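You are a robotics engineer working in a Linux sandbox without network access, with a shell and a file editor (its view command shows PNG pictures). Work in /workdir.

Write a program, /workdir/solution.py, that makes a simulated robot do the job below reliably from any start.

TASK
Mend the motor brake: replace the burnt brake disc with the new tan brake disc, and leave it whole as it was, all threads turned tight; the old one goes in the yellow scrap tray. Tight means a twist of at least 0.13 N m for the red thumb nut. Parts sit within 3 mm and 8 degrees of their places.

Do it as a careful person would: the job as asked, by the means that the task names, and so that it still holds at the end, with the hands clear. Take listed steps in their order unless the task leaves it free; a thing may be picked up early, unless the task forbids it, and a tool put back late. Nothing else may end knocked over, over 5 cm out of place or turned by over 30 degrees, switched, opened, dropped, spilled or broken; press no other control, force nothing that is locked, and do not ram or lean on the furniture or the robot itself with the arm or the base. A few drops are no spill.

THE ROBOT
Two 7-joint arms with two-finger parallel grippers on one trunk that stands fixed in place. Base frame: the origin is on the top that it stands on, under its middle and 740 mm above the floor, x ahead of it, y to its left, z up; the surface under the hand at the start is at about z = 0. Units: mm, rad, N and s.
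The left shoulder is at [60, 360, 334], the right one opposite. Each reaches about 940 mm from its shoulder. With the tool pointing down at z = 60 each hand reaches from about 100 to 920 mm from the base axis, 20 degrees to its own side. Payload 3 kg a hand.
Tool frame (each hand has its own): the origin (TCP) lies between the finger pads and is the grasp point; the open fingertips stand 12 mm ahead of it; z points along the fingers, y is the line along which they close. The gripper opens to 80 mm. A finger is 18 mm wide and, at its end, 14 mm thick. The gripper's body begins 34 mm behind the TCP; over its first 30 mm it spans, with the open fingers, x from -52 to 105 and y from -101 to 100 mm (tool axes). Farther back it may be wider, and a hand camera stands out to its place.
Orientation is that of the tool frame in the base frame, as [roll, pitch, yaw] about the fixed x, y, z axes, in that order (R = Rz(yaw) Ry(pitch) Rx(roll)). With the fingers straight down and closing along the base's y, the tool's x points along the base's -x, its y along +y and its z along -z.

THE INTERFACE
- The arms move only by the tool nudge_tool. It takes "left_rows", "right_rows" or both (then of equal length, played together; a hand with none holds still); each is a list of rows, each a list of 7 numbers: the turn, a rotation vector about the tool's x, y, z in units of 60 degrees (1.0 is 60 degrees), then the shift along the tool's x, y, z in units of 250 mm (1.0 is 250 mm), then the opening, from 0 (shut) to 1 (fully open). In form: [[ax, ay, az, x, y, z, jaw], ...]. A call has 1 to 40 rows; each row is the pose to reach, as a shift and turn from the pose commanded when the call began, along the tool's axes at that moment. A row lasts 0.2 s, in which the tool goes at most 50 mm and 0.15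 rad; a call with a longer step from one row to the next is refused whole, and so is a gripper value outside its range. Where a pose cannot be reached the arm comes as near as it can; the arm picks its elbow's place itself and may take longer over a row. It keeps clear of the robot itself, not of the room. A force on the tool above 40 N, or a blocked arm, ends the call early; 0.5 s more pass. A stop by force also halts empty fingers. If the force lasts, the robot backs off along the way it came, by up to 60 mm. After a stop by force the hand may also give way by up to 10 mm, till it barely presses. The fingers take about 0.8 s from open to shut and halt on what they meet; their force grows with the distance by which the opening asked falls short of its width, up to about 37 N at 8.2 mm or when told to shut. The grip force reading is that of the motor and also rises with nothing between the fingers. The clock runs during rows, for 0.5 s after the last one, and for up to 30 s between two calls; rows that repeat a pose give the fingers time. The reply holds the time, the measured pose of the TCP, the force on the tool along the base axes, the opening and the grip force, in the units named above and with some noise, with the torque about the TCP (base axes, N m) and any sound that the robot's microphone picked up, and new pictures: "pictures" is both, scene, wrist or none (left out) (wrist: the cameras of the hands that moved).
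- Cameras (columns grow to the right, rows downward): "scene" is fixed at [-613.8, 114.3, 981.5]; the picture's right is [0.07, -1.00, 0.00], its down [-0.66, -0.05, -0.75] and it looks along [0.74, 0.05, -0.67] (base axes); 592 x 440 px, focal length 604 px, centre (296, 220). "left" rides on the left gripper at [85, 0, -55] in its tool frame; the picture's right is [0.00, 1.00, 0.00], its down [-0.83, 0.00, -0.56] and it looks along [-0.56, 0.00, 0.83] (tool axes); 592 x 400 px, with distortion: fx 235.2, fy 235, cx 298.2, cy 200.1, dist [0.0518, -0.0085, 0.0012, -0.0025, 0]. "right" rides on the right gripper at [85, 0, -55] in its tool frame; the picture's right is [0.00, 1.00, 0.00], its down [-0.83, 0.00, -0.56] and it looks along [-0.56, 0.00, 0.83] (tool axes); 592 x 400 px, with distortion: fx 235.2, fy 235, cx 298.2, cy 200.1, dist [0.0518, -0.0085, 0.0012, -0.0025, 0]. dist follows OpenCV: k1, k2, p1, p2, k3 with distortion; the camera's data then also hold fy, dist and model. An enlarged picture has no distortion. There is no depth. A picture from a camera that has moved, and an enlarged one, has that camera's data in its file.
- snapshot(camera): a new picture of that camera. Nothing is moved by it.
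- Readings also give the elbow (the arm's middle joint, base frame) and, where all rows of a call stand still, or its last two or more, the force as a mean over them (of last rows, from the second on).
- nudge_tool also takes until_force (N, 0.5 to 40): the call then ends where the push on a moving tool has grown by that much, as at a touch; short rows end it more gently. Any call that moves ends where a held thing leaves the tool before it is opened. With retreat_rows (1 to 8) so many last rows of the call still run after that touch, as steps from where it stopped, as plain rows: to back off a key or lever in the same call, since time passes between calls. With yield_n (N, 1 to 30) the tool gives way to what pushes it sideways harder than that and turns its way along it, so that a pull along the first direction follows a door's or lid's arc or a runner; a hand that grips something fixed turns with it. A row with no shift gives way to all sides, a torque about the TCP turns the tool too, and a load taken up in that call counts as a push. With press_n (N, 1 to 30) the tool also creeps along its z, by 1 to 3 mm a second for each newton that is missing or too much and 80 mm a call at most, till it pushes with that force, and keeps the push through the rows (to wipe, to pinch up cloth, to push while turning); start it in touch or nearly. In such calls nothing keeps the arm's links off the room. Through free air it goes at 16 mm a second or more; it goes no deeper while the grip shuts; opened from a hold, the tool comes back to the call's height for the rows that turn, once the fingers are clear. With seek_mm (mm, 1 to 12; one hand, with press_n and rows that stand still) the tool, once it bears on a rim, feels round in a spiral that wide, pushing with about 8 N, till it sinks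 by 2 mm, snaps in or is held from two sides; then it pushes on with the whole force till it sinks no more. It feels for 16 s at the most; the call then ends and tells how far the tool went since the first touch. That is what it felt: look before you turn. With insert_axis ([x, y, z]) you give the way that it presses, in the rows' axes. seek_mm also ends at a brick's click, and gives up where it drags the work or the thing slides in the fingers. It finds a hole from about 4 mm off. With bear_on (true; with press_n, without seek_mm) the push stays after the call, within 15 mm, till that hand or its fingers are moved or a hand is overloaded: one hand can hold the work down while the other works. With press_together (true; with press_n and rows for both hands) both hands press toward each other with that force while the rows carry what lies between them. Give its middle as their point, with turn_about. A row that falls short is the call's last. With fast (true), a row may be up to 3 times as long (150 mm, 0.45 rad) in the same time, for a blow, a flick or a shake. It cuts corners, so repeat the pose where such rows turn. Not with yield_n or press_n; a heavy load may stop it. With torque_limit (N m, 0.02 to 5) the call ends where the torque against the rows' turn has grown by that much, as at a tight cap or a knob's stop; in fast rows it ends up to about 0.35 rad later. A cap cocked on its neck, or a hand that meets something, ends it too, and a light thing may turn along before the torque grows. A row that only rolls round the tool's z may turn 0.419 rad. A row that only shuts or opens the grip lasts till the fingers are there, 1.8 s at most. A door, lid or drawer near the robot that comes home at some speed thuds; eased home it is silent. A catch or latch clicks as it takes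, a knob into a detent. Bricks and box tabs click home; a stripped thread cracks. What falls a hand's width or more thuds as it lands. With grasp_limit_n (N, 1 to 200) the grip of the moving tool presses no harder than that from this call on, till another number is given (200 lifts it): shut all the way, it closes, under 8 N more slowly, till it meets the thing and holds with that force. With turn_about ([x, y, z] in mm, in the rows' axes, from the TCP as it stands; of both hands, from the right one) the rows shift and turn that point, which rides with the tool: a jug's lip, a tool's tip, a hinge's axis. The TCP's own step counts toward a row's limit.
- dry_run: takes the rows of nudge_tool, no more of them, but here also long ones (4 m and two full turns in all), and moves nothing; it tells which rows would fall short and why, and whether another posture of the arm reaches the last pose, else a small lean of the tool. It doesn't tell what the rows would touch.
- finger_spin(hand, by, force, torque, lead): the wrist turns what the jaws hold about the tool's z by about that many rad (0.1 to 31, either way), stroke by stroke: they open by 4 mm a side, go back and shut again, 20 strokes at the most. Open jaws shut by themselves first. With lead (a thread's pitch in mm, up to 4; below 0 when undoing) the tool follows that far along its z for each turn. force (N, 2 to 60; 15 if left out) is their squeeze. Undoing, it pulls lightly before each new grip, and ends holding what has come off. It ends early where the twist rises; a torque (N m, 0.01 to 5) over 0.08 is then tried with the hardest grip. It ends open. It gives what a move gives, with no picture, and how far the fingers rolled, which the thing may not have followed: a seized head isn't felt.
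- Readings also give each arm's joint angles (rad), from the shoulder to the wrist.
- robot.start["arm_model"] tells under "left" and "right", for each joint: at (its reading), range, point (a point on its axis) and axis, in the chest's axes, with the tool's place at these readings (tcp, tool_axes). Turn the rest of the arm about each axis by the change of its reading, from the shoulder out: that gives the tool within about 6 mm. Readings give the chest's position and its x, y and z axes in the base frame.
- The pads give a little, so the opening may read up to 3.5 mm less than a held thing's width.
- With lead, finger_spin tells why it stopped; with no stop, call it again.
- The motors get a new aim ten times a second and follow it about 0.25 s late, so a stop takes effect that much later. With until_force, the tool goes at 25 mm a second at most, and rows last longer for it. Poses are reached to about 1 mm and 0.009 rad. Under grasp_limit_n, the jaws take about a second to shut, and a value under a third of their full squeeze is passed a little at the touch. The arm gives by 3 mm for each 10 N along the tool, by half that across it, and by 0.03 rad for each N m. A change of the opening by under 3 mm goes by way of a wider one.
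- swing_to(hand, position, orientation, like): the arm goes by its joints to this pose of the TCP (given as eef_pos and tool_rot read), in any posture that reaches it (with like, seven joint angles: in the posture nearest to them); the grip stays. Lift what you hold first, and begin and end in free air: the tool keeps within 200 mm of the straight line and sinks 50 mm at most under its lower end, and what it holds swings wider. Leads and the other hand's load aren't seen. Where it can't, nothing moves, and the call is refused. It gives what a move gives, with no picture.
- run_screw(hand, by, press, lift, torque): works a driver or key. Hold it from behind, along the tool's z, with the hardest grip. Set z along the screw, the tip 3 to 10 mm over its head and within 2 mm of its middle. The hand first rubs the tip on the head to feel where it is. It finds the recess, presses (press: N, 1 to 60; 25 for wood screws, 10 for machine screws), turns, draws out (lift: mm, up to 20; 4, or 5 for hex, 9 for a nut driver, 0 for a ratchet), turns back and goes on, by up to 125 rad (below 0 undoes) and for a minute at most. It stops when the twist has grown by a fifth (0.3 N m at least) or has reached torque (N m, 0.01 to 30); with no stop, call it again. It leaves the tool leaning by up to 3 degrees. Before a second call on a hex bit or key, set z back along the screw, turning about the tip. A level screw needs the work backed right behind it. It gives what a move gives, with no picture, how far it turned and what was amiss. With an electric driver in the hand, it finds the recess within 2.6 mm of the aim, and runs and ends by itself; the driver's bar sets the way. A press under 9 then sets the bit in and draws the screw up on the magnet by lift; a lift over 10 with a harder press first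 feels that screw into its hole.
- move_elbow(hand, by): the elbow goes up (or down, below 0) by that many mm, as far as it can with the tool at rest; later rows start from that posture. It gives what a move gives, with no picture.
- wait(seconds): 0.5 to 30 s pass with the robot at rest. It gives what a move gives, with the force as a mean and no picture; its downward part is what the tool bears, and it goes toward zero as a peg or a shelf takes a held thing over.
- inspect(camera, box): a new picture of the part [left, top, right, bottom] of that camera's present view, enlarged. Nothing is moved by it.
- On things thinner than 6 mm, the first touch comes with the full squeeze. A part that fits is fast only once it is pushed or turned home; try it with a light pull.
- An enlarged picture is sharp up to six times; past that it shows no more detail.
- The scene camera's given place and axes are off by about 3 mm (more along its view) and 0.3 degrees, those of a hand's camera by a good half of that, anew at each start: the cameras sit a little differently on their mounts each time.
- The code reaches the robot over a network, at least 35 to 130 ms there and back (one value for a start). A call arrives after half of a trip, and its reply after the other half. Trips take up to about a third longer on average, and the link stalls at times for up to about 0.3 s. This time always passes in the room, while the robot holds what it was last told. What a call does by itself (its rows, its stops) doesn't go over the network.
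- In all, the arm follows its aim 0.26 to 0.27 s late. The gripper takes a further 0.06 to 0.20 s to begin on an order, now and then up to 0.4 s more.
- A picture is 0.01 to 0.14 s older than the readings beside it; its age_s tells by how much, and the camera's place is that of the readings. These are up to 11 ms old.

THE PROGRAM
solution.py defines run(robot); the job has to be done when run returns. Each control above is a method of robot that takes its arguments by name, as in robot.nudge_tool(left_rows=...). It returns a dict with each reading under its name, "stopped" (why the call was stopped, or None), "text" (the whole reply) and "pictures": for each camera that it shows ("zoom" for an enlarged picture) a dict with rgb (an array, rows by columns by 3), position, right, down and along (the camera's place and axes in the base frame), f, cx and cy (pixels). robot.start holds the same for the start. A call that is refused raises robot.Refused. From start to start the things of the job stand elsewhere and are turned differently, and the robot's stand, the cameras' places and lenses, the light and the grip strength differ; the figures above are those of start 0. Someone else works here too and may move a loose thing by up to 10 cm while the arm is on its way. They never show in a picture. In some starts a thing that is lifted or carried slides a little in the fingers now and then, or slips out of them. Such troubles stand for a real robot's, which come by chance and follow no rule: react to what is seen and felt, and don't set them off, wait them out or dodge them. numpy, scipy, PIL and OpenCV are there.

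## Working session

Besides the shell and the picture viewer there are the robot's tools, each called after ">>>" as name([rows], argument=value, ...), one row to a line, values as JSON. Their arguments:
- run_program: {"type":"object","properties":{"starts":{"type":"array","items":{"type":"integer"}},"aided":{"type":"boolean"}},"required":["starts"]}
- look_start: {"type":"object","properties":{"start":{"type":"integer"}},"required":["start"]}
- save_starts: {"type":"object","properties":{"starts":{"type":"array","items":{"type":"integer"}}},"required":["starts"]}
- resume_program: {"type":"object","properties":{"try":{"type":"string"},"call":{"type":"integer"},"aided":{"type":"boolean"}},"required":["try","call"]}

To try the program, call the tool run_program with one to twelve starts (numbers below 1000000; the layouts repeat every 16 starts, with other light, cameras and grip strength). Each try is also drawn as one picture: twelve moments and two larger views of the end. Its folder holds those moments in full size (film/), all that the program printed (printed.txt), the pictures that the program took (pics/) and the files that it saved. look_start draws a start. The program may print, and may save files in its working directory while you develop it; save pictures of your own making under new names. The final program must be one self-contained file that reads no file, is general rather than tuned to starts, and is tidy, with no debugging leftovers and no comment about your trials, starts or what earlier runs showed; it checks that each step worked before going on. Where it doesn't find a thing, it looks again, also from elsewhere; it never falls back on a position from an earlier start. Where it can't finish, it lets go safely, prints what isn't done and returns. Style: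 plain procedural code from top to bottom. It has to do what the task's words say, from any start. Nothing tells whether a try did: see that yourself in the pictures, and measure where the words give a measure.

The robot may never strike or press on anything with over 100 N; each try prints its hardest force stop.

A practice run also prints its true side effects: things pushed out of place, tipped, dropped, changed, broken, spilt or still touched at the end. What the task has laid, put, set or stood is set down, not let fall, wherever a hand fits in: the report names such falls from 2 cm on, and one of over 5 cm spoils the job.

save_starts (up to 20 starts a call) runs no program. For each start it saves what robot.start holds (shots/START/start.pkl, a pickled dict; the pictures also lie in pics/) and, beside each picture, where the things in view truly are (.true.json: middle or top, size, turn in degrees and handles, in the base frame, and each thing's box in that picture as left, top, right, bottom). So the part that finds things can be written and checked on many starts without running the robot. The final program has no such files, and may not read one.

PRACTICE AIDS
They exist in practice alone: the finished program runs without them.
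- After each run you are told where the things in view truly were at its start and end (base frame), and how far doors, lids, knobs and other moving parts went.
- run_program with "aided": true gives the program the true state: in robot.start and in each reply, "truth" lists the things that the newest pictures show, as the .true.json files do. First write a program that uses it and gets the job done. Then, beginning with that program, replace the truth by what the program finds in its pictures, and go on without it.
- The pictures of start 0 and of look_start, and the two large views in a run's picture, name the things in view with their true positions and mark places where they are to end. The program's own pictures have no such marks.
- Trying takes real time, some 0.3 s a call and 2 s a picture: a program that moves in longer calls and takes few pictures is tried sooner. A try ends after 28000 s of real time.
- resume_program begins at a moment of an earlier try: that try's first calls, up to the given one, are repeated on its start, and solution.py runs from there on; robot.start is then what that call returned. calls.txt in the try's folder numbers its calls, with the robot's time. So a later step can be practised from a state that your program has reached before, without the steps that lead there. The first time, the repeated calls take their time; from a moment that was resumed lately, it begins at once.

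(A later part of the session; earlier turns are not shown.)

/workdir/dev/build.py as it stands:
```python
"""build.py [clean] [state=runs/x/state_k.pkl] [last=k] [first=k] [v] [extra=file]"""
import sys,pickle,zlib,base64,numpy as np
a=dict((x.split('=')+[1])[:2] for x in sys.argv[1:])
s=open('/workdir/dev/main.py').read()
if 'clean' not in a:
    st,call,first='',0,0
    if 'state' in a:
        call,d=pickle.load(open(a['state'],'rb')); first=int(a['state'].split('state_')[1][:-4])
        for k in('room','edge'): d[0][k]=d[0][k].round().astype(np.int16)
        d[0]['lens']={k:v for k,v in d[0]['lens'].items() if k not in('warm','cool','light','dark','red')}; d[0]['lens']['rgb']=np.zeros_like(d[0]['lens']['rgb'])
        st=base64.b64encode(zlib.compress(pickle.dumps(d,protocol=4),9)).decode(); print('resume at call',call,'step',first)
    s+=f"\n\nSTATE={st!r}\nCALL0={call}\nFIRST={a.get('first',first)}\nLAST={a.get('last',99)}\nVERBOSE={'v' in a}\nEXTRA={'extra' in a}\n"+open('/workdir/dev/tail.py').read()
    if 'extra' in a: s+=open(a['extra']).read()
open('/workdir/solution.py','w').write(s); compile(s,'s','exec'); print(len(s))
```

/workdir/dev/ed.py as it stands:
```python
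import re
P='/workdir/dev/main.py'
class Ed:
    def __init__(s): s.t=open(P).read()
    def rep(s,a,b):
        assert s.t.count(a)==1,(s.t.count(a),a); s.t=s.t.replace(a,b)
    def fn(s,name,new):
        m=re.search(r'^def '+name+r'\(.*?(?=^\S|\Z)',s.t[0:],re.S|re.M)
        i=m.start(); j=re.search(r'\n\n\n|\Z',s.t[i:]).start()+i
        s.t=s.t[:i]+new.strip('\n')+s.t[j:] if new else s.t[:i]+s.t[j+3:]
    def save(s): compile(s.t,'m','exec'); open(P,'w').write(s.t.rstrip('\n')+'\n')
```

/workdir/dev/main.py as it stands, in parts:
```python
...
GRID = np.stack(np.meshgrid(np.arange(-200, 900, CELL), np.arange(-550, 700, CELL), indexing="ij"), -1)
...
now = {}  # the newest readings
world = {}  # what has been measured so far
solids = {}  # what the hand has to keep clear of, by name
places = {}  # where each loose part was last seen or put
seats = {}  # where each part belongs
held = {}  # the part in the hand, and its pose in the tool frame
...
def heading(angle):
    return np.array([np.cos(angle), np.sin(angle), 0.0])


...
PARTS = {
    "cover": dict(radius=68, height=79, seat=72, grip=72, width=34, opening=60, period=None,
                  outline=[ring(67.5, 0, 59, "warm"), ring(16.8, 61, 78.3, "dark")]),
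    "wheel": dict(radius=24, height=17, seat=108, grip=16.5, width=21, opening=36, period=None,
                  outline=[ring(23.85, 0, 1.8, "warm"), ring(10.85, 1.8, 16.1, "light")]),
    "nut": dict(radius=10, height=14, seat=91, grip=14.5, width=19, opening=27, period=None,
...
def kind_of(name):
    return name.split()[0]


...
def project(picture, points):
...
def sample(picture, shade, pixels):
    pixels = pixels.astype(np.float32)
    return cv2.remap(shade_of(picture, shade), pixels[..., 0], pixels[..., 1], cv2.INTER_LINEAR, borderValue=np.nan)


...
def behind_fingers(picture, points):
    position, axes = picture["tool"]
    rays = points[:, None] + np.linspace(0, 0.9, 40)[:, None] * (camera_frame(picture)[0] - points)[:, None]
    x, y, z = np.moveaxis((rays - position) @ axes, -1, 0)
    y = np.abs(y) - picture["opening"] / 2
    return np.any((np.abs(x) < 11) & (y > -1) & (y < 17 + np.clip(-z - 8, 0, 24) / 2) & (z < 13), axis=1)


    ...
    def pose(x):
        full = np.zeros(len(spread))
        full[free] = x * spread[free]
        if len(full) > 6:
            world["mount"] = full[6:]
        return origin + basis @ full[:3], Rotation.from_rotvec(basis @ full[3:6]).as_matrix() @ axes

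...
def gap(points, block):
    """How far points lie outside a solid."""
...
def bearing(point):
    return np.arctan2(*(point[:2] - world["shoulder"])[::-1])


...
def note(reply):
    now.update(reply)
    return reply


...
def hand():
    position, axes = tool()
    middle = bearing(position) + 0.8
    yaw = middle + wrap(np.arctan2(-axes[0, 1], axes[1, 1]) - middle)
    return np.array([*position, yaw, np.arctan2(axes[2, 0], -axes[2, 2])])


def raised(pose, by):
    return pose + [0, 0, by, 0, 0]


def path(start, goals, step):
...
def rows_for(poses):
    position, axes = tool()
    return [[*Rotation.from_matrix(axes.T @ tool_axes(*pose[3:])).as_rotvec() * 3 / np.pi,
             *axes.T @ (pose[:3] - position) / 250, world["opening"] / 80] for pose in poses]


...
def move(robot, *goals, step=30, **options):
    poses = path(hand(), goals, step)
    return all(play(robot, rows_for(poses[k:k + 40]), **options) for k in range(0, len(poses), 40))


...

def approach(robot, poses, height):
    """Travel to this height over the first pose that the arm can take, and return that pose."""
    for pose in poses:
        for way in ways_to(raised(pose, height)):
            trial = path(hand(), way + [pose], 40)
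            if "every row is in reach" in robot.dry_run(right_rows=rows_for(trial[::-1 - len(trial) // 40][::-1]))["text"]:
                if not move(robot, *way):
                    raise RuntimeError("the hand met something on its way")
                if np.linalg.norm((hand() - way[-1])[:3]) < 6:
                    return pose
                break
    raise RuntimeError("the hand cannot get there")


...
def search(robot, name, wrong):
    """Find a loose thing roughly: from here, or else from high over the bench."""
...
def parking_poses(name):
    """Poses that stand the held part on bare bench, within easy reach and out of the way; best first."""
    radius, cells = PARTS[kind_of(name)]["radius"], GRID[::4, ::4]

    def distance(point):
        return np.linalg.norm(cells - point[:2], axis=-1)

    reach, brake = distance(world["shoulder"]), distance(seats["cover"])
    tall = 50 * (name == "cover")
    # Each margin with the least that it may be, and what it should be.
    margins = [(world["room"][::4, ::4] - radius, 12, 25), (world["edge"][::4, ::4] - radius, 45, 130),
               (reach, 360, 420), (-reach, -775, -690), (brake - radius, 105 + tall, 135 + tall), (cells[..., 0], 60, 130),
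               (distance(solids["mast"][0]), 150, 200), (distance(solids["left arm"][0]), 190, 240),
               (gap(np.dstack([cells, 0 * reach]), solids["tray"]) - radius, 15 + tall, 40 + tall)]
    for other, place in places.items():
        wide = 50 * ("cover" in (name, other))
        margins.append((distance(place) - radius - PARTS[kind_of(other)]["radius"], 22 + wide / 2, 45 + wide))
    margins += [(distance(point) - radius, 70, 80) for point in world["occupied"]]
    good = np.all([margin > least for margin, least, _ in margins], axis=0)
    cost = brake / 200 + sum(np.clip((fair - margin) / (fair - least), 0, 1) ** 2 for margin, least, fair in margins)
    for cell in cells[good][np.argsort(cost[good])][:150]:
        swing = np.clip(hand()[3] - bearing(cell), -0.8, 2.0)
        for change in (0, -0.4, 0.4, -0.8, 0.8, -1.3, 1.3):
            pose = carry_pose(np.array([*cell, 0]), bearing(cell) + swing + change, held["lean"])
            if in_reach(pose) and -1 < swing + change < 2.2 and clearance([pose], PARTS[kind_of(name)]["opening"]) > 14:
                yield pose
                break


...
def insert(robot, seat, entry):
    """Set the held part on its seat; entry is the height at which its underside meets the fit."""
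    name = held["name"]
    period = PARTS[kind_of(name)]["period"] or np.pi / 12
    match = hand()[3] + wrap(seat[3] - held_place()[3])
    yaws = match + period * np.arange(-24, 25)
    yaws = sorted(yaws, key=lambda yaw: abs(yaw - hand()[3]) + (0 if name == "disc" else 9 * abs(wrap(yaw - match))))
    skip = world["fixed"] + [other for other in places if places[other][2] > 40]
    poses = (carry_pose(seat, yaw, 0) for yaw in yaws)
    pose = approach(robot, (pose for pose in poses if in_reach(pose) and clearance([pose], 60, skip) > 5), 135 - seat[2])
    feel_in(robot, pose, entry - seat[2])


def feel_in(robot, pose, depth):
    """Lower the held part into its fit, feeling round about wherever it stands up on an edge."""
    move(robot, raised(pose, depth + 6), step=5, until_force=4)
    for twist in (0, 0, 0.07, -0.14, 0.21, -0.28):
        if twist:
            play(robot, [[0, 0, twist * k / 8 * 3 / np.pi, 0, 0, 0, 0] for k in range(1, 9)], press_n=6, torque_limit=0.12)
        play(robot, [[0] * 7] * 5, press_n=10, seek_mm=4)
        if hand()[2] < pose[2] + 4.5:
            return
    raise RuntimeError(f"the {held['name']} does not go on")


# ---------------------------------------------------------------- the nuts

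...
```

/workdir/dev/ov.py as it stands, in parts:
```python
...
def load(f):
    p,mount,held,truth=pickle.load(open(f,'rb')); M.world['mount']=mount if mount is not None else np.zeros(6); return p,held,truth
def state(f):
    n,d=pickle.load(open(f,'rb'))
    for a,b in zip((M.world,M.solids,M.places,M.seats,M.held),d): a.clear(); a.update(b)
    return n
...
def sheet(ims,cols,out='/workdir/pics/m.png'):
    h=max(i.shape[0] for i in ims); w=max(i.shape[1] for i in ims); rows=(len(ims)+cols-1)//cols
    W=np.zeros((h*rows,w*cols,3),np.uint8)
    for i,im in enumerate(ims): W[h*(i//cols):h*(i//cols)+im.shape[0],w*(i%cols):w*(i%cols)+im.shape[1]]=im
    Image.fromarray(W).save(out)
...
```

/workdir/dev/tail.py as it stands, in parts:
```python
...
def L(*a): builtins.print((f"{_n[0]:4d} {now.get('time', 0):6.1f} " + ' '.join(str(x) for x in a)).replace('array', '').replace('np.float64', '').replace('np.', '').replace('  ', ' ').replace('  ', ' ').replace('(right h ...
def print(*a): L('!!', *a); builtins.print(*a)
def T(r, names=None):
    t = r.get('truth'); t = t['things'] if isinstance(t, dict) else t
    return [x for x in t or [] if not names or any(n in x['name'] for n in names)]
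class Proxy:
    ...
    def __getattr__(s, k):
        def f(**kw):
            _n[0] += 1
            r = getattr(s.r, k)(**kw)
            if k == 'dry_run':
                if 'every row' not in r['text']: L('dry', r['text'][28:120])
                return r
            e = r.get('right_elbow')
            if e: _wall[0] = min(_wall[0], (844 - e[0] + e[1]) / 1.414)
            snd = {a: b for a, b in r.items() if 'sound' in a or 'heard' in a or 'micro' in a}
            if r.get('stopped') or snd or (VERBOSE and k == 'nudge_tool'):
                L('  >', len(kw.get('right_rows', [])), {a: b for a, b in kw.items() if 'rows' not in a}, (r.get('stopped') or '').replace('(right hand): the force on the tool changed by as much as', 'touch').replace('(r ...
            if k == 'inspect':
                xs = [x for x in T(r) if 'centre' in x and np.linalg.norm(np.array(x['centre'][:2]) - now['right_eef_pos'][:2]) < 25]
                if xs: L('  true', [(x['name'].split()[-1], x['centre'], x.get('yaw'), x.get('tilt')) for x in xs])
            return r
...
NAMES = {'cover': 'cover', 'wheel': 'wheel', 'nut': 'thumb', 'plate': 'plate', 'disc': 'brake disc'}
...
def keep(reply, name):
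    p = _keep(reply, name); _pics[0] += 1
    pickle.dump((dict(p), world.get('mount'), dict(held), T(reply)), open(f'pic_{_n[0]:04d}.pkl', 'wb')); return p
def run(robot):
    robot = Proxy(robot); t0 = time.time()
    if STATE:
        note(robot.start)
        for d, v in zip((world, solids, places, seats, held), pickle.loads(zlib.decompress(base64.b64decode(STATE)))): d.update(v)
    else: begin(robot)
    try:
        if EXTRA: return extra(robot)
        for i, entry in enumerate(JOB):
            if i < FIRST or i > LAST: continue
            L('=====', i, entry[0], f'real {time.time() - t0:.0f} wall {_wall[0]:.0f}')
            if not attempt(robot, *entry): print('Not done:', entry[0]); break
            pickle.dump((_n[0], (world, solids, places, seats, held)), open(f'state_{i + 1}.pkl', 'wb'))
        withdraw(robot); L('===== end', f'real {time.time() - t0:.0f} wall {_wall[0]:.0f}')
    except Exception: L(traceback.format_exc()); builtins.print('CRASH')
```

View /workdir/pics/m.png

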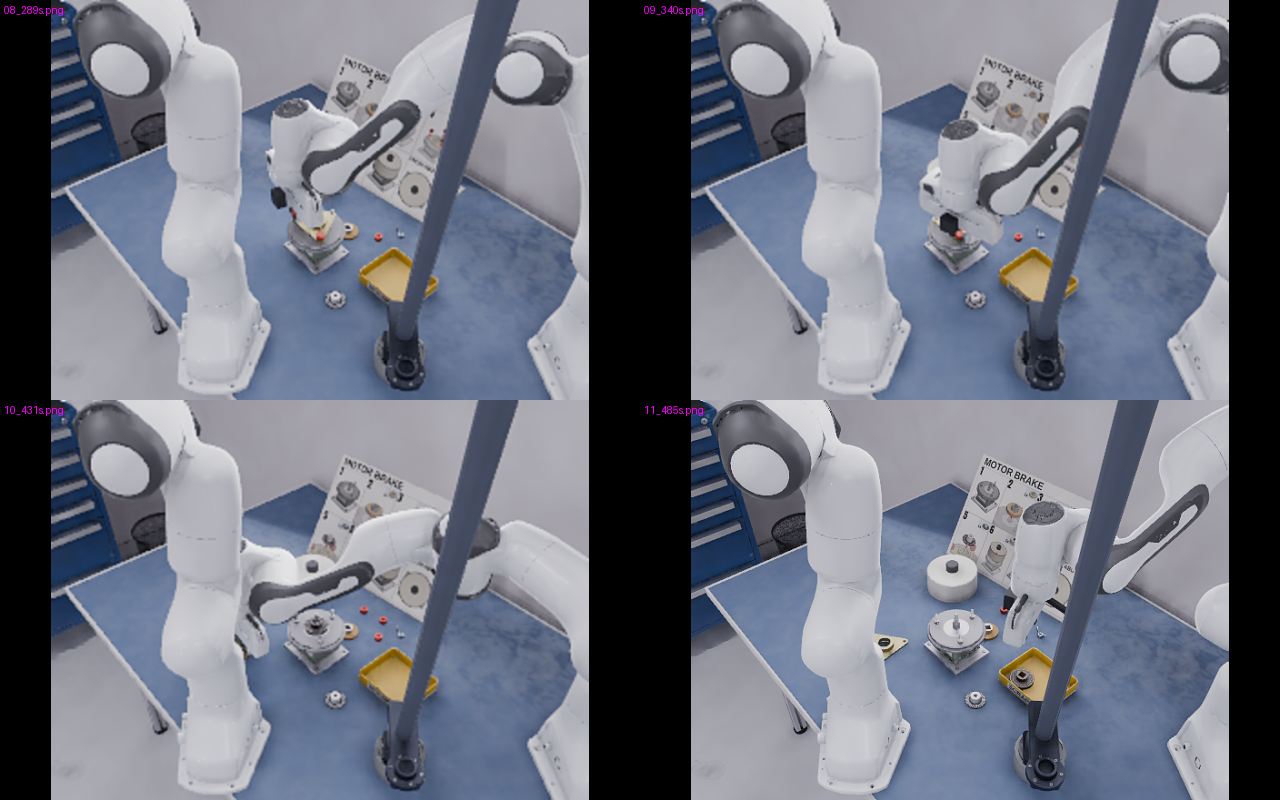

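```bash
cd /workdir && tail -1 runs/025_start0/log.txt; python3 - <<'E'
import sys; sys.path.insert(0,'/workdir/dev')
from ed import Ed
e=Ed()
e.rep('''def approach(robot, poses, height):''','''def travel(robot, way):
    """Follow a way in short legs, lifting the elbow whenever it has swung out to the side."""
    poses = path(hand(), way, 30)
    for k in range(0, len(poses), 10):
        if not play(robot, rows_for(poses[k:k + 10])):
            raise RuntimeError("the hand met something on its way")
        if abs((now["right_elbow"][:2] - world["shoulder"]) @ heading(bearing(hand()) + np.pi / 2)[:2]) > 100:
            note(robot.move_elbow(hand="right", by=120))


def approach(robot, poses, height):''')
e.rep('''                if not move(robot, *way):
                    raise RuntimeError("the hand met something on its way")
''','''                travel(robot, way)
''')
e.rep('''(distance(solids["left arm"][0]), 190, 240)''','''(distance(solids["left arm"][0]), 220, 300)''')
e.fn('feel_in','''
def feel_in(robot, pose, depth):
    """Lower the held part into its fit, feeling round about wherever it stands up on an edge."""
    move(robot, raised(pose, depth + 6), step=5, until_force=4)
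    move(robot, raised(pose, -5), step=2, until_force=4)
    for twist in (0, 0, 0.07, -0.14, 0.21, -0.28):
        if hand()[2] < pose[2] + 4.5:
            return
        if twist:
            play(robot, [[0, 0, twist * k / 8 * 3 / np.pi, 0, 0, 0, 0] for k in range(1, 9)], press_n=6, torque_limit=0.12)
        play(robot, [[0] * 7] * 5, press_n=10, seek_mm=4)
    raise RuntimeError(f"the {held['name']} does not go on")
''')
e.rep('''    feel_in(robot, pose, entry - seat[2])
''','''    feel_in(robot, pose, entry - seat[2])
    play(robot, [[0] * 7] * 8, press_n=12)
''')
e.save()
s=open('/workdir/dev/tail.py').read()
s=s.replace('''def run(robot):
    robot = Proxy''','''_play = play
def play(robot, rows, **options):
    name, z0 = held.get('name'), hand()
    try: return _play(robot, rows, **options)
    except RuntimeError:
        at = hand(); L('SLIP', name, 'from', z0, 'at', at)
        if TRUTH:
            move(robot, raised(at, max(260 - at[2], 0))); r = robot.snapshot(camera='right'); keep(r, 'right')
            xs = T(r, [{'disc old': 'burnt', 'disc': 'tan brake'}.get(name) or NAMES[kind_of(name)]])
            xs = [x for x in xs if all(np.linalg.norm(np.array(x['centre'][:2]) - p[:2]) > 5 for o, p in places.items() if o != name and kind_of(o) == kind_of(name) == 'nut')]
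            L('LANDED', name, [(x['centre'], x['yaw'], x['tilt']) for x in xs])
            if xs and xs[0]['tilt'] < 8 and name != 'plate':
                places[name] = np.array([*xs[0]['centre'][:2], xs[0]['foot_top_z'][0], np.radians(xs[0]['yaw'])])
            if xs and xs[0]['tilt'] < 8 and name == 'plate' and xs[0]['centre'][2] > 40:
                places[name] = seats[name] * [1, 1, 0, 1] + [0, 0, xs[0]['foot_top_z'][0], 0]
        raise
def run(robot):
    robot = Proxy''')
s=s.replace("            if k == 'inspect':","            if k == 'move_elbow': L('elbow', now['right_elbow'], '->', e, 'tcp', np.subtract(r['right_eef_pos'], now['right_eef_pos']))\n            if k == 'inspect':")
s=s.replace("def print(*a): L('!!', *a); builtins.print(*a)","def print(*a): L('!!', *a); 'Not done' in a[0] and builtins.print(*a)")
open('/workdir/dev/tail.py','w').write(s)
s=open('/workdir/dev/build.py').read()
s=s.replace("EXTRA={'extra' in a}","TRUTH={'truth' in a}\\nEXTRA={'extra' in a}")
open('/workdir/dev/build.py','w').write(s)
E
cat > dev/sum.sh <<'E'
#!/bin/bash
# one-glance summary of a run's logs
for d in /workdir/runs/$1_start*; do echo "## ${d##*start}: $(grep ===== $d/log.txt | tail -2 | cut -c1-70 | tr '\n' ' ')"; grep -E "SLIP|LANDED|!!|Traceback|Error|blocked" $d/log.txt | cut -c1-${2:-150} | awk '{k=$0; sub(/^ *[0-9]+ [0-9.]+ /,"",k); if(k!=p) print; p=k}' | head -${3:-8}; done
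E
chmod +x dev/sum.sh; python3 dev/build.py v truth
```

```text
 222 484.5 ===== end real 671 wall 89
50114
```

>>> run_program(starts=[0,1,2,3,4,5,6,7,10,11,12,13], aided=true)

```text
start 0: the program ran to its end; ended at 1019 s after 490 calls; force stops 0; side effects: none; picture: runs/026_start0/film.png
truly, at the start (base frame, mm): tan brake disc middle [360.0, 115.0, 10.0], turned -164.0 degrees; brake cover middle [293.0, 187.0, 112.0], turned -135.0 degrees; brk scrap top [202.0, -4.0, 4.0], turned -135.0 degrees; leaflet middle [612.0, 23.0, 133.0], turned -130.0 degrees; wing nut middle [356.0, -16.0, 10.0], turned -147.0 degrees
truly, at the end (base frame, mm): brake cover middle [293.0, 187.0, 112.0], turned -135.0 degrees; burnt brake disc middle [204.0, -4.0, 14.0], turned -124.0 degrees; brk scrap top [202.0, -4.0, 4.0], turned -135.0 degrees; yellow scrap tray middle [202.0, -4.0, 15.0], turned -135.0 degrees; wing nut middle [356.0, -16.0, 10.0], turned -147.0 degrees; leaflet middle [612.0, 23.0, 133.0], turned -130.0 degrees

start 1: the program ran to its end; ended at 1024 s after 538 calls; force stops 0; side effects: none; picture: runs/026_start1/film.png
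truly, at the start (base frame, mm): tan brake disc middle [112.0, 230.0, 10.0], turned -65.0 degrees; brake cover middle [223.0, 117.0, 112.0], turned -135.0 degrees; brk scrap top [131.0, -74.0, 4.0], turned -135.0 degrees; leaflet middle [653.0, 84.0, 133.0], turned -142.0 degrees
truly, at the end (base frame, mm): brake cover middle [223.0, 117.0, 112.0], turned -135.0 degrees; burnt brake disc middle [132.0, -77.0, 14.0], turned -89.0 degrees; brk scrap top [131.0, -74.0, 4.0], turned -135.0 degrees; yellow scrap tray middle [131.0, -74.0, 15.0], turned -135.0 degrees

start 2: the program ran to its end; ended at 448 s after 209 calls; force stops 0; side effects: none; picture: runs/026_start2/film.png
truly, at the start (base frame, mm): tan brake disc middle [177.0, 133.0, 10.0], turned 14.0 degrees; brake cover middle [293.0, 187.0, 112.0], turned -135.0 degrees; brk scrap top [202.0, -4.0, 4.0], turned -135.0 degrees; leaflet middle [589.0, 151.0, 133.0], turned -129.0 degrees
truly, at the end (base frame, mm): tan brake disc middle [177.0, 133.0, 10.0], turned 14.0 degrees; pressure plate middle [302.0, 178.0, 95.0], turned -135.0 degrees; red thumb nut middle [351.0, 326.0, 7.0], turned -84.0 degrees; red thumb nut middle [459.0, 241.0, 7.0], turned -28.0 degrees; red thumb nut middle [281.0, 338.0, 7.0], turned -159.0 degrees; code wheel middle [412.0, 279.0, 9.0], turned -89.0 degrees; brake cover middle [412.0, -107.0, 40.0], turned -135.0 degrees; burnt brake disc middle [293.0, 187.0, 88.0], turned -135.0 degrees; brk scrap top [202.0, -4.0, 4.0], turned -135.0 degrees; yellow scrap tray middle [202.0, -4.0, 15.0], turned -135.0 degrees; wing nut middle [356.0, -16.0, 10.0], turned -147.0 degrees; leaflet middle [589.0, 151.0, 133.0], turned -129.0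 degrees
Not done: take off the pressure plate

start 3: the program ran to its end; ended at 322 s after 150 calls; force stops 0; side effects: none; picture: runs/026_start3/film.png
truly, at the start (base frame, mm): tan brake disc middle [167.0, 204.0, 10.0], turned 75.0 degrees; brake cover middle [223.0, 117.0, 112.0], turned -135.0 degrees; brk scrap top [131.0, -74.0, 4.0], turned -135.0 degrees; leaflet middle [523.0, 116.0, 133.0], turned -139.0 degrees
truly, at the end (base frame, mm): tan brake disc middle [167.0, 204.0, 10.0], turned 75.0 degrees; pressure plate middle [231.0, 108.0, 95.0], turned -135.0 degrees; red thumb nut middle [437.0, -190.0, 7.0], turned -139.0 degrees; red thumb nut middle [235.0, 164.0, 104.0], turned -50.0 degrees; red thumb nut middle [175.0, 104.0, 98.0], turned -135.0 degrees; code wheel middle [256.0, -33.0, 9.0], turned -112.0 degrees; brake cover middle [414.0, 279.0, 40.0], turned -135.0 degrees; burnt brake disc middle [223.0, 117.0, 88.0], turned -135.0 degrees; brk scrap top [131.0, -74.0, 4.0], turned -135.0 degrees; leaflet middle [523.0, 116.0, 133.0], turned -139.0 degrees; wing nut middle [285.0, -87.0, 10.0], turned -147.0 degrees; yellow scrap tray middle [131.0, -74.0, 15.0], turned -135.0 degrees
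Not done: take off nut 2

start 4: the program ran to its end; ended at 800 s after 425 calls; force stops 0; side effects: none; picture: runs/026_start4/film.png
truly, at the start (base frame, mm): tan brake disc middle [288.0, 318.0, 10.0], turned 154.0 degrees; brake cover middle [293.0, 187.0, 112.0], turned -135.0 degrees; brk scrap top [88.0, 135.0, 4.0], turned 87.0 degrees; leaflet middle [705.0, 84.0, 133.0], turned -138.0 degrees
truly, at the end (base frame, mm): tan brake disc middle [294.0, 187.0, 87.0], turned 135.0 degrees; pressure plate middle [303.0, 179.0, 94.0], turned -135.0 degrees; red thumb nut middle [328.0, 153.0, 98.0], turned -58.0 degrees; red thumb nut middle [306.0, 235.0, 98.0], turned -143.0 degrees; red thumb nut middle [196.0, 75.0, 7.0], turned -150.0 degrees; code wheel middle [387.0, 63.0, 9.0], turned -89.0 degrees; brake cover middle [543.0, 181.0, 40.0], turned -135.0 degrees; burnt brake disc middle [92.0, 132.0, 14.0], turned -106.0 degrees; brk scrap top [88.0, 135.0, 4.0], turned 87.0 degrees; yellow scrap tray middle [88.0, 135.0, 15.0], turned 87.0 degrees; wing nut middle [356.0, -16.0, 10.0], turned -147.0 degrees
Not done: refit and tighten nut 3

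start 5: the program ran to its end; ended at 1006 s after 480 calls; force stops 0; side effects: none; picture: runs/026_start5/film.png
truly, at the start (base frame, mm): tan brake disc middle [341.0, -14.0, 10.0], turned 106.0 degrees; brake cover middle [225.0, 90.0, 112.0], turned -90.0 degrees; brk scrap top [120.0, -109.0, 4.0], turned 92.0 degrees; leaflet middle [516.0, 367.0, 133.0], turned -78.0 degrees; wing nut middle [413.0, -10.0, 10.0], turned -102.0 degrees
truly, at the end (base frame, mm): brake cover middle [225.0, 90.0, 112.0], turned -90.0 degrees; wing nut middle [413.0, -10.0, 10.0], turned -102.0 degrees; yellow scrap tray middle [120.0, -109.0, 15.0], turned 92.0 degrees; leaflet middle [516.0, 367.0, 133.0], turned -78.0 degrees

start 6: the program ran to its end; ended at 1010 s after 494 calls; force stops 0; side effects: none; picture: runs/026_start6/film.png
truly, at the start (base frame, mm): tan brake disc middle [372.0, 241.0, 10.0], turned -140.0 degrees; brake cover middle [293.0, 187.0, 112.0], turned -135.0 degrees; brk scrap top [93.0, 137.0, 4.0], turned 160.0 degrees; leaflet middle [635.0, 96.0, 133.0], turned -141.0 degrees; wing nut middle [356.0, -16.0, 10.0], turned -147.0 degrees
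truly, at the end (base frame, mm): tan brake disc middle [294.0, 188.0, 87.0], turned -134.0 degrees; brake cover middle [293.0, 187.0, 112.0], turned -135.0 degrees; burnt brake disc middle [95.0, 138.0, 14.0], turned -106.0 degrees; brk scrap top [93.0, 137.0, 4.0], turned 160.0 degrees; yellow scrap tray middle [93.0, 137.0, 15.0], turned 160.0 degrees; wing nut middle [356.0, -16.0, 10.0], turned -147.0 degrees; leaflet middle [635.0, 96.0, 133.0], turned -141.0 degrees

start 7: the program ran to its end; ended at 1013 s after 481 calls; force stops 0; side effects: none; picture: runs/026_start7/film.png
truly, at the start (base frame, mm): tan brake disc middle [112.0, 202.0, 10.0], turned -87.0 degrees; brake cover middle [293.0, 187.0, 112.0], turned -135.0 degrees; leaflet middle [724.0, 210.0, 133.0], turned -124.0 degrees
truly, at the end (base frame, mm): brake cover middle [293.0, 187.0, 112.0], turned -135.0 degrees; burnt brake disc middle [203.0, -11.0, 14.0], turned -124.0 degrees; brk scrap top [202.0, -4.0, 4.0], turned -135.0 degrees; yellow scrap tray middle [202.0, -4.0, 15.0], turned -135.0 degrees; wing nut middle [356.0, -16.0, 10.0], turned -147.0 degrees

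start 10: the program ran to its end; ended at 434 s after 207 calls; force stops 0; side effects: none; picture: runs/026_start10/film.png
truly, at the start (base frame, mm): tan brake disc middle [74.0, 201.0, 10.0], turned 17.0 degrees; brake cover middle [223.0, 117.0, 112.0], turned -135.0 degrees; brk scrap top [131.0, -74.0, 4.0], turned -135.0 degrees; leaflet middle [560.0, -37.0, 133.0], turned -138.0 degrees
truly, at the end (base frame, mm): tan brake disc middle [74.0, 201.0, 10.0], turned 17.0 degrees; pressure plate middle [232.0, 109.0, 95.0], turned -135.0 degrees; red thumb nut middle [376.0, 39.0, 7.0], turned -116.0 degrees; red thumb nut middle [304.0, 265.0, 7.0], turned -60.0 degrees; red thumb nut middle [339.0, 314.0, 7.0], turned -134.0 degrees; code wheel middle [316.0, -10.0, 9.0], turned -89.0 degrees; brake cover middle [462.0, 197.0, 40.0], turned -135.0 degrees; burnt brake disc middle [223.0, 117.0, 88.0], turned -135.0 degrees; brk scrap top [131.0, -74.0, 4.0], turned -135.0 degrees; yellow scrap tray middle [131.0, -74.0, 15.0], turned -135.0 degrees; wing nut middle [285.0, -87.0, 10.0], turned -147.0 degrees; leaflet middle [560.0, -37.0, 133.0], turned -138.0 degrees
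Not done: take off the pressure plate

start 11: the program ran to its end; ended at 520 s after 258 calls; force stops 0; side effects: none; picture: runs/026_start11/film.png
truly, at the start (base frame, mm): tan brake disc middle [98.0, 140.0, 10.0], turned 27.0 degrees; brake cover middle [223.0, 117.0, 112.0], turned -135.0 degrees; brk scrap top [164.0, -28.0, 4.0], turned 140.0 degrees; leaflet middle [600.0, 63.0, 133.0], turned -142.0 degrees
truly, at the end (base frame, mm): tan brake disc middle [98.0, 140.0, 10.0], turned 27.0 degrees; pressure plate middle [379.0, -176.0, 9.0], turned 139.0 degrees; red thumb nut middle [303.0, 252.0, 7.0], turned -131.0 degrees; red thumb nut middle [328.0, -70.0, 7.0], turned -158.0 degrees; red thumb nut middle [340.0, 303.0, 7.0], turned -84.0 degrees; code wheel middle [316.0, 5.0, 9.0], turned -61.0 degrees; brake cover middle [461.0, 196.0, 40.0], turned -135.0 degrees; burnt brake disc middle [154.0, -21.0, 14.0], turned -141.0 degrees; brk scrap top [164.0, -28.0, 4.0], turned 140.0 degrees; yellow scrap tray middle [164.0, -28.0, 15.0], turned 140.0 degrees; wing nut middle [285.0, -87.0, 10.0], turned -147.0 degrees
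Not done: put the burnt disc in the tray

start 12: the program ran to its end; ended at 1063 s after 515 calls; force stops 0; side effects: none; picture: runs/026_start12/film.png
truly, at the start (base frame, mm): tan brake disc middle [4.0, 173.0, 10.0], turned 74.0 degrees; brake cover middle [223.0, 117.0, 112.0], turned -135.0 degrees; brk scrap top [131.0, -74.0, 4.0], turned -135.0 degrees; leaflet middle [524.0, 154.0, 133.0], turned -133.0 degrees
truly, at the end (base frame, mm): brake cover middle [223.0, 117.0, 112.0], turned -135.0 degrees; burnt brake disc middle [131.0, -71.0, 14.0], turned -80.0 degrees; brk scrap top [131.0, -74.0, 4.0], turned -135.0 degrees; yellow scrap tray middle [131.0, -74.0, 15.0], turned -135.0 degrees; wing nut middle [285.0, -87.0, 10.0], turned -147.0 degrees; leaflet middle [524.0, 154.0, 133.0], turned -133.0 degrees

start 13: the program ran to its end; ended at 1012 s after 535 calls; force stops 0; side effects: none; picture: runs/026_start13/film.png
truly, at the start (base frame, mm): tan brake disc middle [96.0, 211.0, 10.0], turned -176.0 degrees; brake cover middle [293.0, 187.0, 112.0], turned -135.0 degrees; brk scrap top [193.0, 32.0, 4.0], turned -155.0 degrees; leaflet middle [695.0, 112.0, 133.0], turned -122.0 degrees; wing nut middle [356.0, -16.0, 10.0], turned -147.0 degrees
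truly, at the end (base frame, mm): brake cover middle [293.0, 187.0, 112.0], turned -135.0 degrees; burnt brake disc middle [196.0, 31.0, 14.0], turned -121.0 degrees; brk scrap top [193.0, 32.0, 4.0], turned -155.0 degrees; yellow scrap tray middle [193.0, 32.0, 15.0], turned -155.0 degrees; wing nut middle [356.0, -16.0, 10.0], turned -147.0 degrees; leaflet middle [695.0, 112.0, 133.0], turned -122.0 degrees
```

```bash
cd /workdir; dev/sum.sh 026 140 7
```

```text
## 0:  472 991.4 ===== 17 refit the cover real 1433 wall 247  490 1018.8 ===== end real 1471 wall 247 
## 1:  520 996.4 ===== 17 refit the cover real 1464 wall 219  538 1023.8 ===== end real 1497 wall 219 
## 10:  195 418.9 ===== 8 take off the pressure plate real 659 wall 253  207 434.4 ===== end real 678 wall 253 
 202 428.8 !! take off the pressure plate: the hand cannot get there
 202 428.8 !! Not done: take off the pressure plate
## 11:  230 480.5 ===== 10 put the burnt disc in the tray real 705 wall 239  258 519.6 ===== end real 756 wall 239 
 240 495.0 SLIP disc old from [163.6 -26.8 148.6 0.91 -0.01] at [163.8 -27.6 61.4 0.91 0. ]
 242 495.7 LANDED disc old [([154.0, -21.0, 14.0], -141.0, 0)]
 242 495.7 !! put the burnt disc in the tray: the disc old slipped out of the fingers
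 245 501.9 !! put the burnt disc in the tray: the hand cannot get there
 256 517.8 !! Not done: put the burnt disc in the tray
## 12:  497 1035.7 ===== 17 refit the cover real 1470 wall 162  515 1062.9 ===== end real 1505 wall 162 
## 13:  517 984.5 ===== 17 refit the cover real 1418 wall 244  535 1012.1 ===== end real 1454 wall 244 
## 2:  197 431.0 ===== 8 take off the pressure plate real 678 wall 249  209 448.2 ===== end real 696 wall 249 
 204 441.8 !! take off the pressure plate: the hand cannot get there
 204 441.8 !! Not done: take off the pressure plate
## 3:  108 203.3 ===== 6 take off nut 2 real 317 wall 210  150 321.5 ===== end real 491 wall 210 
 145 311.3 !! take off nut 2: the hand cannot get there
 145 311.3 !! Not done: take off nut 2
## 4:  402 781.1 ===== 15 refit and tighten nut 3 real 1111 wall 241  425 799.5 ===== end real 1153 wall 241 
 412 791.0 !! refit and tighten nut 3: the hand cannot get there
 420 791.0 !! Not done: refit and tighten nut 3
## 5:  459 976.0 ===== 17 refit the cover real 1398 wall 200  480 1006.0 ===== end real 1442 wall 200 
## 6:  476 981.6 ===== 17 refit the cover real 1405 wall 232  494 1010.0 ===== end real 1443 wall 232 
## 7:  463 984.9 ===== 17 refit the cover real 1424 wall 252  481 1012.9 ===== end real 1459 wall 252 
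```

```bash
cd /workdir; python3 - <<'E'
import re,glob
for d in sorted(glob.glob('runs/026_start*'),key=lambda s:int(s.split('start')[1])):
    out=[];n=0
    for l in open(d+'/log.txt'):
        m=re.search(r"'HELD', '([a-z 0-9]+)', \(\[(.*?)\]\), (\w+)",l)
        if m:
            n+=1; v=[float(x) for x in m[2].split(',')]
            if abs(v[2])>1.3 or (m[1]!='plate' and max(abs(v[0]),abs(v[1]))>1.6) or int(m[3])>1: out.append((m[1],v,m[3]))
    t=open(d+'/log.txt').read()
    print(d[9:],n,out,'search',t.count(' search '),'elbow',t.count(' elbow '),'seek',t.count('seek_mm'),'dry',t.count(' dry '))
E
sed -n '/===== 15/,$p' runs/026_start4/log.txt | cut -c1-160 | head -16; grep -A3 -m2 dry runs/026_start3/log.txt | cut -c1-160 | tail -4; grep -h " elbow " runs/026_start*/log.txt | head -4
```

```text
start0 15 [] search 0 elbow 3 seek 5 dry 0
start1 15 [] search 1 elbow 1 seek 4 dry 30
start2 5 [] search 0 elbow 2 seek 0 dry 0
start3 3 [] search 0 elbow 0 seek 0 dry 0
start4 12 [] search 0 elbow 4 seek 1 dry 11
start5 14 [('cover', [-1.1, -3.3, 0.4], '0')] search 0 elbow 0 seek 4 dry 0
start6 14 [] search 1 elbow 2 seek 5 dry 0
start7 14 [('cover', [1.5, 2.4, 0.5], '0')] search 0 elbow 2 seek 3 dry 0
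start10 5 [('cover', [1.4, 3.6, 0.3], '0')] search 0 elbow 0 seek 0 dry 0
start11 7 [('cover', [0.1, 2.2, 0.1], '0'), ('disc old', [1.0, 0.6, -6.8], '0')] search 0 elbow 1 seek 0 dry 0
start12 14 [] search 0 elbow 7 seek 3 dry 1
start13 15 [] search 0 elbow 2 seek 6 dry 42
 402 781.1 ===== 15 refit and tighten nut 3 real 1111 wall 241
 403 781.1 > 1 {} [306.8, 234.1, 136.1] F [-0.6, 0.3, -0.5] T -0.01 w 26.8
 405 781.9 > 10 {} [255.2, 141.9, 149.5] F [-0.3, -0.6, -0.8] T -0.01 w 26.8
 406 785.0 > 6 {} [195.7, 75.5, 74.7] F [0.1, 0.2, -0.1] T -0.02 w 26.8
 406 786.8 approach (([196.28, 74.98, 14.5 , 0.56, 0. ]), 'q', ([ 0.9, 0.3, 0.3, 2.5, -0.2, 0.4, 0.9]), '')
 407 786.8 true [('nut', [196.0, 75.0, 7.0], -150.0, 0)]
 407 786.8 fit_outline (([195.77, 73.6 , 0. ]), ([ 0. , 0. , -56.26]), (0.97))
 408 786.8 > 4 {} [195.3, 72.0, 37.5] F [0.0, -0.3, 1.0] T -0.01 w 26.8
 409 788.3 > 6 {'until_force': 6} [195.4, 74.5, 15.4] F [0.3, -0.6, -0.6] T 0.01 w 26.8
 410 790.1 > 1 {} [195.4, 74.5, 15.5] F [0.3, -0.5, 0.7] T 0.0 w 19.0
 410 791.0 grasp ('nut 3', ([ 0.22, -0. , 15.5 ]), 19.0, 39.6, [0.3, -0.5, 0.7])
 411 791.0 dry row 17, 18, 19, 20, 21 (row 17: the arm would meet the robot's body; short by 0.0 mm and 1.
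 412 791.0 dry row 28, 29, 30, 31, 32, 33, 34 (row 28: the arm would meet the robot's body; short by 1.0 m
 412 791.0 !! refit and tighten nut 3: the hand cannot get there
 413 791.0 dry row 17, 18, 19, 20, 21 (row 17: the arm would meet the robot's body; short by 0.0 mm and 1.
 414 791.0 dry row 28, 29, 30, 31, 32, 33, 34 (row 28: the arm would meet the robot's body; short by 1.0 m
 42 52.5 elbow [226.1, -231.0, 580.8] -> [179.4, -212.6, 598.3] tcp [0. 0. 0.1]
 241 488.8 elbow [225.5, -244.9, 588.9] -> [163.3, -212.9, 606.8] tcp [-0.2 0.2 -0.1]
 412 844.6 elbow [245.0, -236.5, 573.3] -> [166.0, -200.4, 599.3] tcp [-0.4 -0.1 -0.4]
 283 507.8 elbow [258.3, -164.3, 507.3] -> [194.1, -132.5, 527.0] tcp [ 0.1 -0.2 0.3]
```

```bash
cd /workdir && cat > /tmp/a.py <<'E'
import sys; sys.path.insert(0,'/workdir/dev')
from ov import *
ims=[]
for f in ('runs/026_start2/state_8.pkl','runs/026_start3/state_6.pkl','runs/026_start10/state_8.pkl','runs/026_start4/state_15.pkl'):
    state(f)
    im=np.dstack([(M.world['room']>0)*60,(M.world['room']>0)*60+(M.world['edge']>45)*40,(M.world['edge']>0)*100]).astype(np.uint8)
    im=cv2.resize(im,None,fx=2,fy=2,interpolation=0)
    def px(p): return (int((p[1]+550)/1.5),int((p[0]+200)/1.5))
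    for k,p in M.places.items(): cv2.circle(im,px(p),int(M.PARTS[M.kind_of(k)]['radius']/1.5),(255,255,0),1)
    for k,b in M.solids.items():
        g=M.gap(np.dstack([M.GRID,np.ones(M.GRID.shape[:2])]),b)<0
        cs,_=cv2.findContours(cv2.resize(g.astype(np.uint8),None,fx=2,fy=2,interpolation=0),0,1); cv2.drawContours(im,cs,-1,(255,0,0),1)
    for r in (360,775): cv2.circle(im,px(M.world['shoulder']),int(r/1.5),(0,255,255),1)
    cv2.circle(im,px(M.solids['left arm'][0]),int(220/1.5),(0,255,255),1)
    ims.append(im[::-1,::-1][100:680,30:760].copy())
sheet(ims,2)
E
python3 /tmp/a.py
```

```text
(no output)
```

View /workdir/pics/m.png

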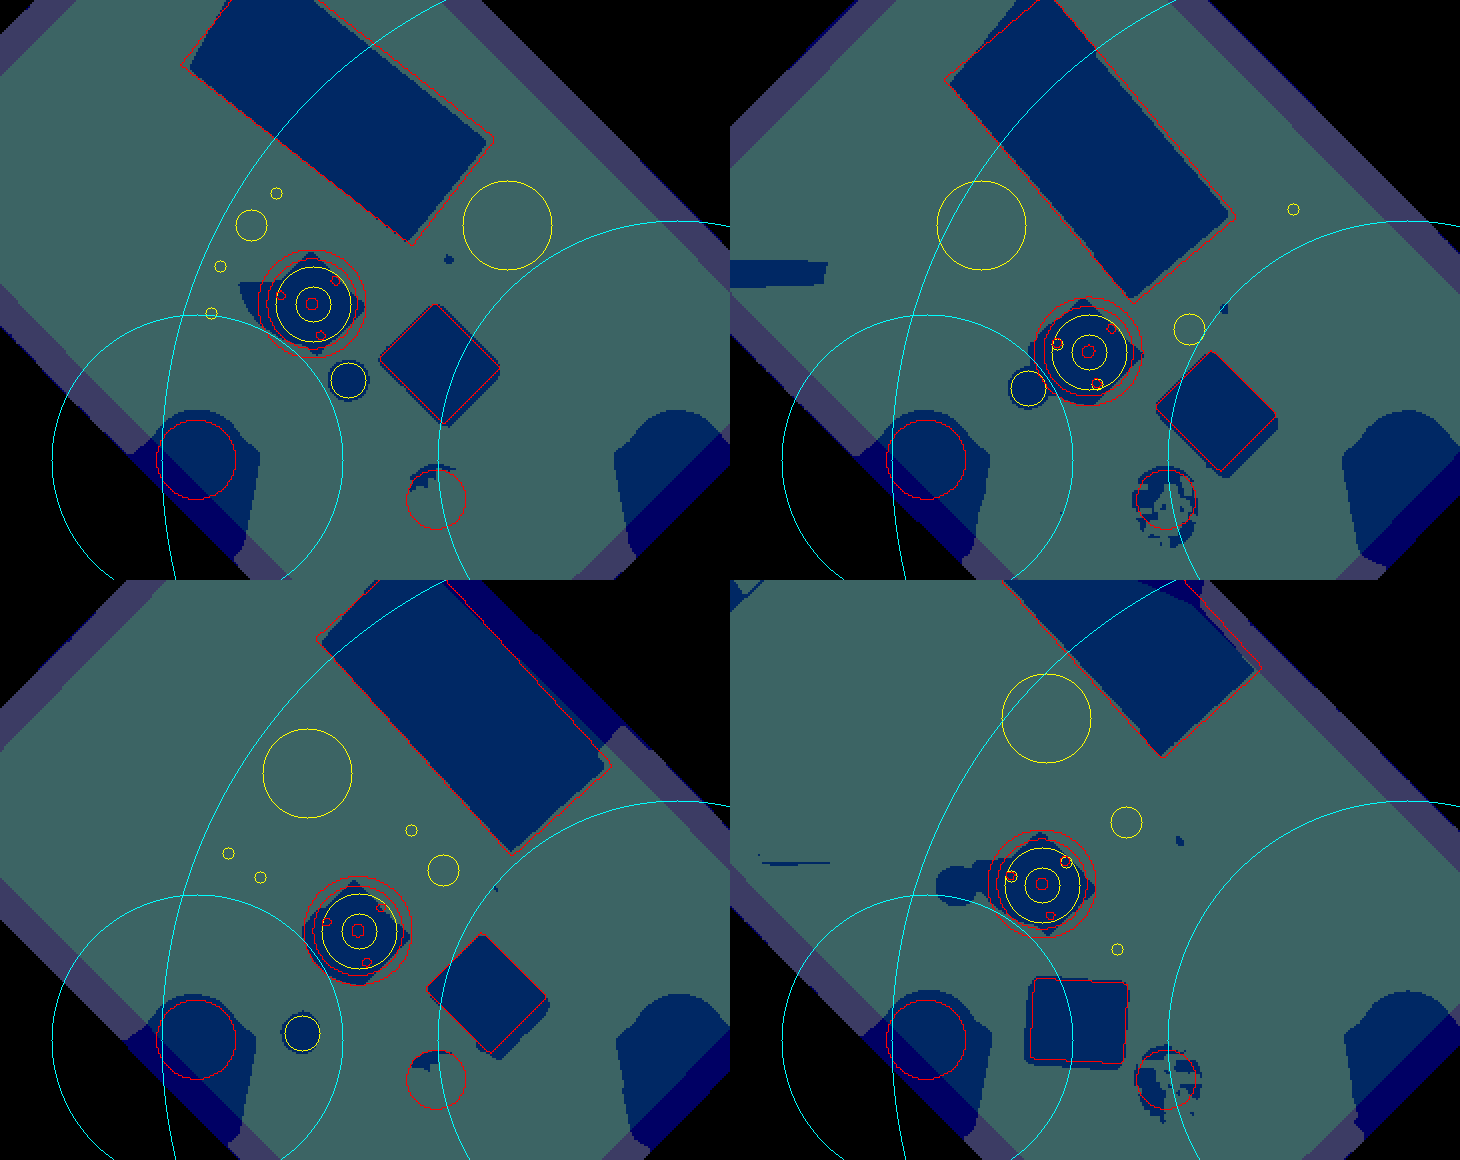

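```bash
cd /workdir && for s in 1 6; do grep -B4 -A4 " search " runs/026_start$s/log.txt | grep -v " > " | cut -c1-150; echo; done; grep -h "torque_limit': 0.22" runs/026_start*/log.txt | sed 's/.*stopped in row/r/; s/the torque.* T / /; s/ w .*//; s/.*0.22} \[.*/none/' | tr '\n' ';'; echo; grep -h "comes_off" runs/026_start*/log.txt | awk '{print $4}' | sort | uniq -c; grep -h "press_n': 12" runs/026_start0/log.txt | cut -c1-150; grep -h "snap" runs/026_start0/log.txt | cut -c1-170
```

```text
 327 576.4 fit_outline (([279.25, -29.67, 0. ]), ([ 0. , 0. , -33.29]), (0.98))
 329 578.2 approach (([279.25, -29.67, 14.5 , 2.46, 0. ]), 'q', ([ 0.7, 0.2, 0.2, 2.7, -0.2, 0.3, -1.4]), '')
 330 578.2 fit_outline (([279.25, -29.67, 0. ]), ([ 0. , 0. , -33.29]), (0.0))
 331 578.2 search [316. -53.5 0. 0. ]
 333 580.2 approach (([316. , -53.5 , 14.5 , 2.35, 0. ]), 'q', ([ 0.6, 0.2, 0.2, 2.7, -0.1, 0.3, -1.4]), '')
 334 580.2 true [('nut', [318.0, -54.0, 7.0], -72.0, 0)]
 334 580.2 fit_outline (([316.34, -54.41, 0. ]), ([0., 0., 0.]), (0.98))

 254 506.0 square_turn 41.302338
 256 508.1 approach (([377.75, 251.68, 23.8 , 0.91, 0.24]), 'q', ([ 0.9, 0.9, 0.2, 1.3, -0.1, 1.2, 0.2]), '')
 257 508.1 fit_outline (([372.88, 245.15, 0. ]), ([ 0. , 0. , 41.3]), (0.05))
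 258 508.1 search [424. 312.5 0. 0. ]
 260 510.8 approach (([424. , 312.5 , 22. , 1.42, 0. ]), 'q', ([ 0.9, 1. , 0.3, 1.1, -0.3, 1. , -0.2]), '')
 261 510.8 true [('disc', [425.0, 312.0, 10.0], -133.0, 0)]
 261 510.8 fit_outline (([424.27, 311.83, 0. ]), ([0., 0., 0.]), (0.87))

r 5  -0.02;r 18  -0.06;r 30  -0.09;r 8  -0.16;r 25  -0.07;r 22  -0.1;r 10  -0.08;r 19  -0.12;r 31  -0.07;r 5  -0.03;r 15  -0.14;r 34  -0.04;r 3  -0.12;r 20  -0.09;r 3  -0.11;r 13  -0.05;r 31  -0.1;r 6  -0.07;r 16  -0.11;r 30  -0.13;r 8  -0.12;r 18  -0.07;r 31  -0.1;
     31 (False_,
     35 (True,
 267 529.5 > 8 {'press_n': 12} [294.3, 187.5, 100.6] F [-2.7, -4.9, 11.0] T -0.01 w 25.2
 284 562.3 > 8 {'press_n': 12} [293.0, 188.7, 105.1] F [-1.7, -5.3, 8.2] T -0.04 w 45.3
 470 986.8 > 8 {'press_n': 12} [293.9, 187.6, 124.8] F [-1.4, -5.4, 11.4] T -0.04 w 20.9
 486 1011.5 > 8 {'press_n': 12} [293.5, 187.2, 143.8] F [-2.6, -6.0, 9.7] T 0.02 w 33.4
 469 984.5 > 5 {'press_n': 10, 'seek_mm': 4} stopped in row 5 it sank and bears again, or is held from tw {'heard': 'snap'} [293.9, 187.6, 124.8] F [0.5, -0.9, 0.6] T -0.
 485 1009.1 > 9 {'until_force': 4} stopped in row 9 touch was asked; the commanded pose now lie {'heard': 'snap'} [293.5, 187.2, 143.9] F [-1.0, 1.3, -2.2] T 0.14 w 33.7
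```

```bash
cd /workdir && ls runs/026_start11/pic_* | tail -6 | tr '\n' ' '; python3 dev/ov.py 3 $(ls runs/026_start11/pic_* | tail -3); python3 - <<'E'
import sys; sys.path.insert(0,'/workdir/dev')
from ov import *
import glob
for f in sorted(glob.glob('/workdir/runs/026_start*/pic_*.pkl')):
    p,h,t=load(f)
    if h.get('name')!='disc old': continue
    pos,ax=p['tool']; o=pos+ax@h['at']; A=ax@h['axes']
    out=[]
    for r,z in ((22,7.6),(10.5,19)):
        pts=o+np.array([r*M.heading(a)+z*M.UP for a in np.arange(24)*np.pi/12])@A.T; pts=pts[~M.behind_fingers(p,pts)]
        px=M.project(p,pts)[None]; out+=[np.nanmedian(M.sample(p,s,px)) for s in ('warm','red','light')]
    print(f.split('/')[-2],np.array(out),'bench',np.percentile(p['warm'],15).round(2),np.median(p['light'][p['warm']<-.1]).round(2))
E
```

```text
runs/026_start11/pic_0051.pkl runs/026_start11/pic_0222.pkl runs/026_start11/pic_0226.pkl runs/026_start11/pic_0230.pkl runs/026_start11/pic_0239.pkl runs/026_start11/pic_0242.pkl 026_start0 [0.01 0.03 1.78 0.03 0.05 1.81] bench -0.2 1.96
026_start1 [-0.01  0.02  1.77 -0.01  0.02  1.78] bench -0.22 1.99
026_start11 [0.05 0.05 1.67 0.01 0.03 2.  ] bench -0.15 1.99
026_start12 [0.03 0.03 1.86 0.03 0.03 1.8 ] bench -0.15 2.09
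026_start13 [0.03 0.03 1.81 0.03 0.04 1.82] bench -0.17 2.01
026_start4 [0.05 0.03 1.93 0.05 0.04 1.98] bench -0.12 2.11
026_start5 [0.04 0.05 1.83 0.05 0.06 1.75] bench -0.12 2.05
026_start6 [0.06 0.05 1.79 0.06 0.06 1.76] bench -0.15 1.96
026_start7 [0.06 0.06 1.75 0.05 0.06 1.79] bench -0.13 2.0
```

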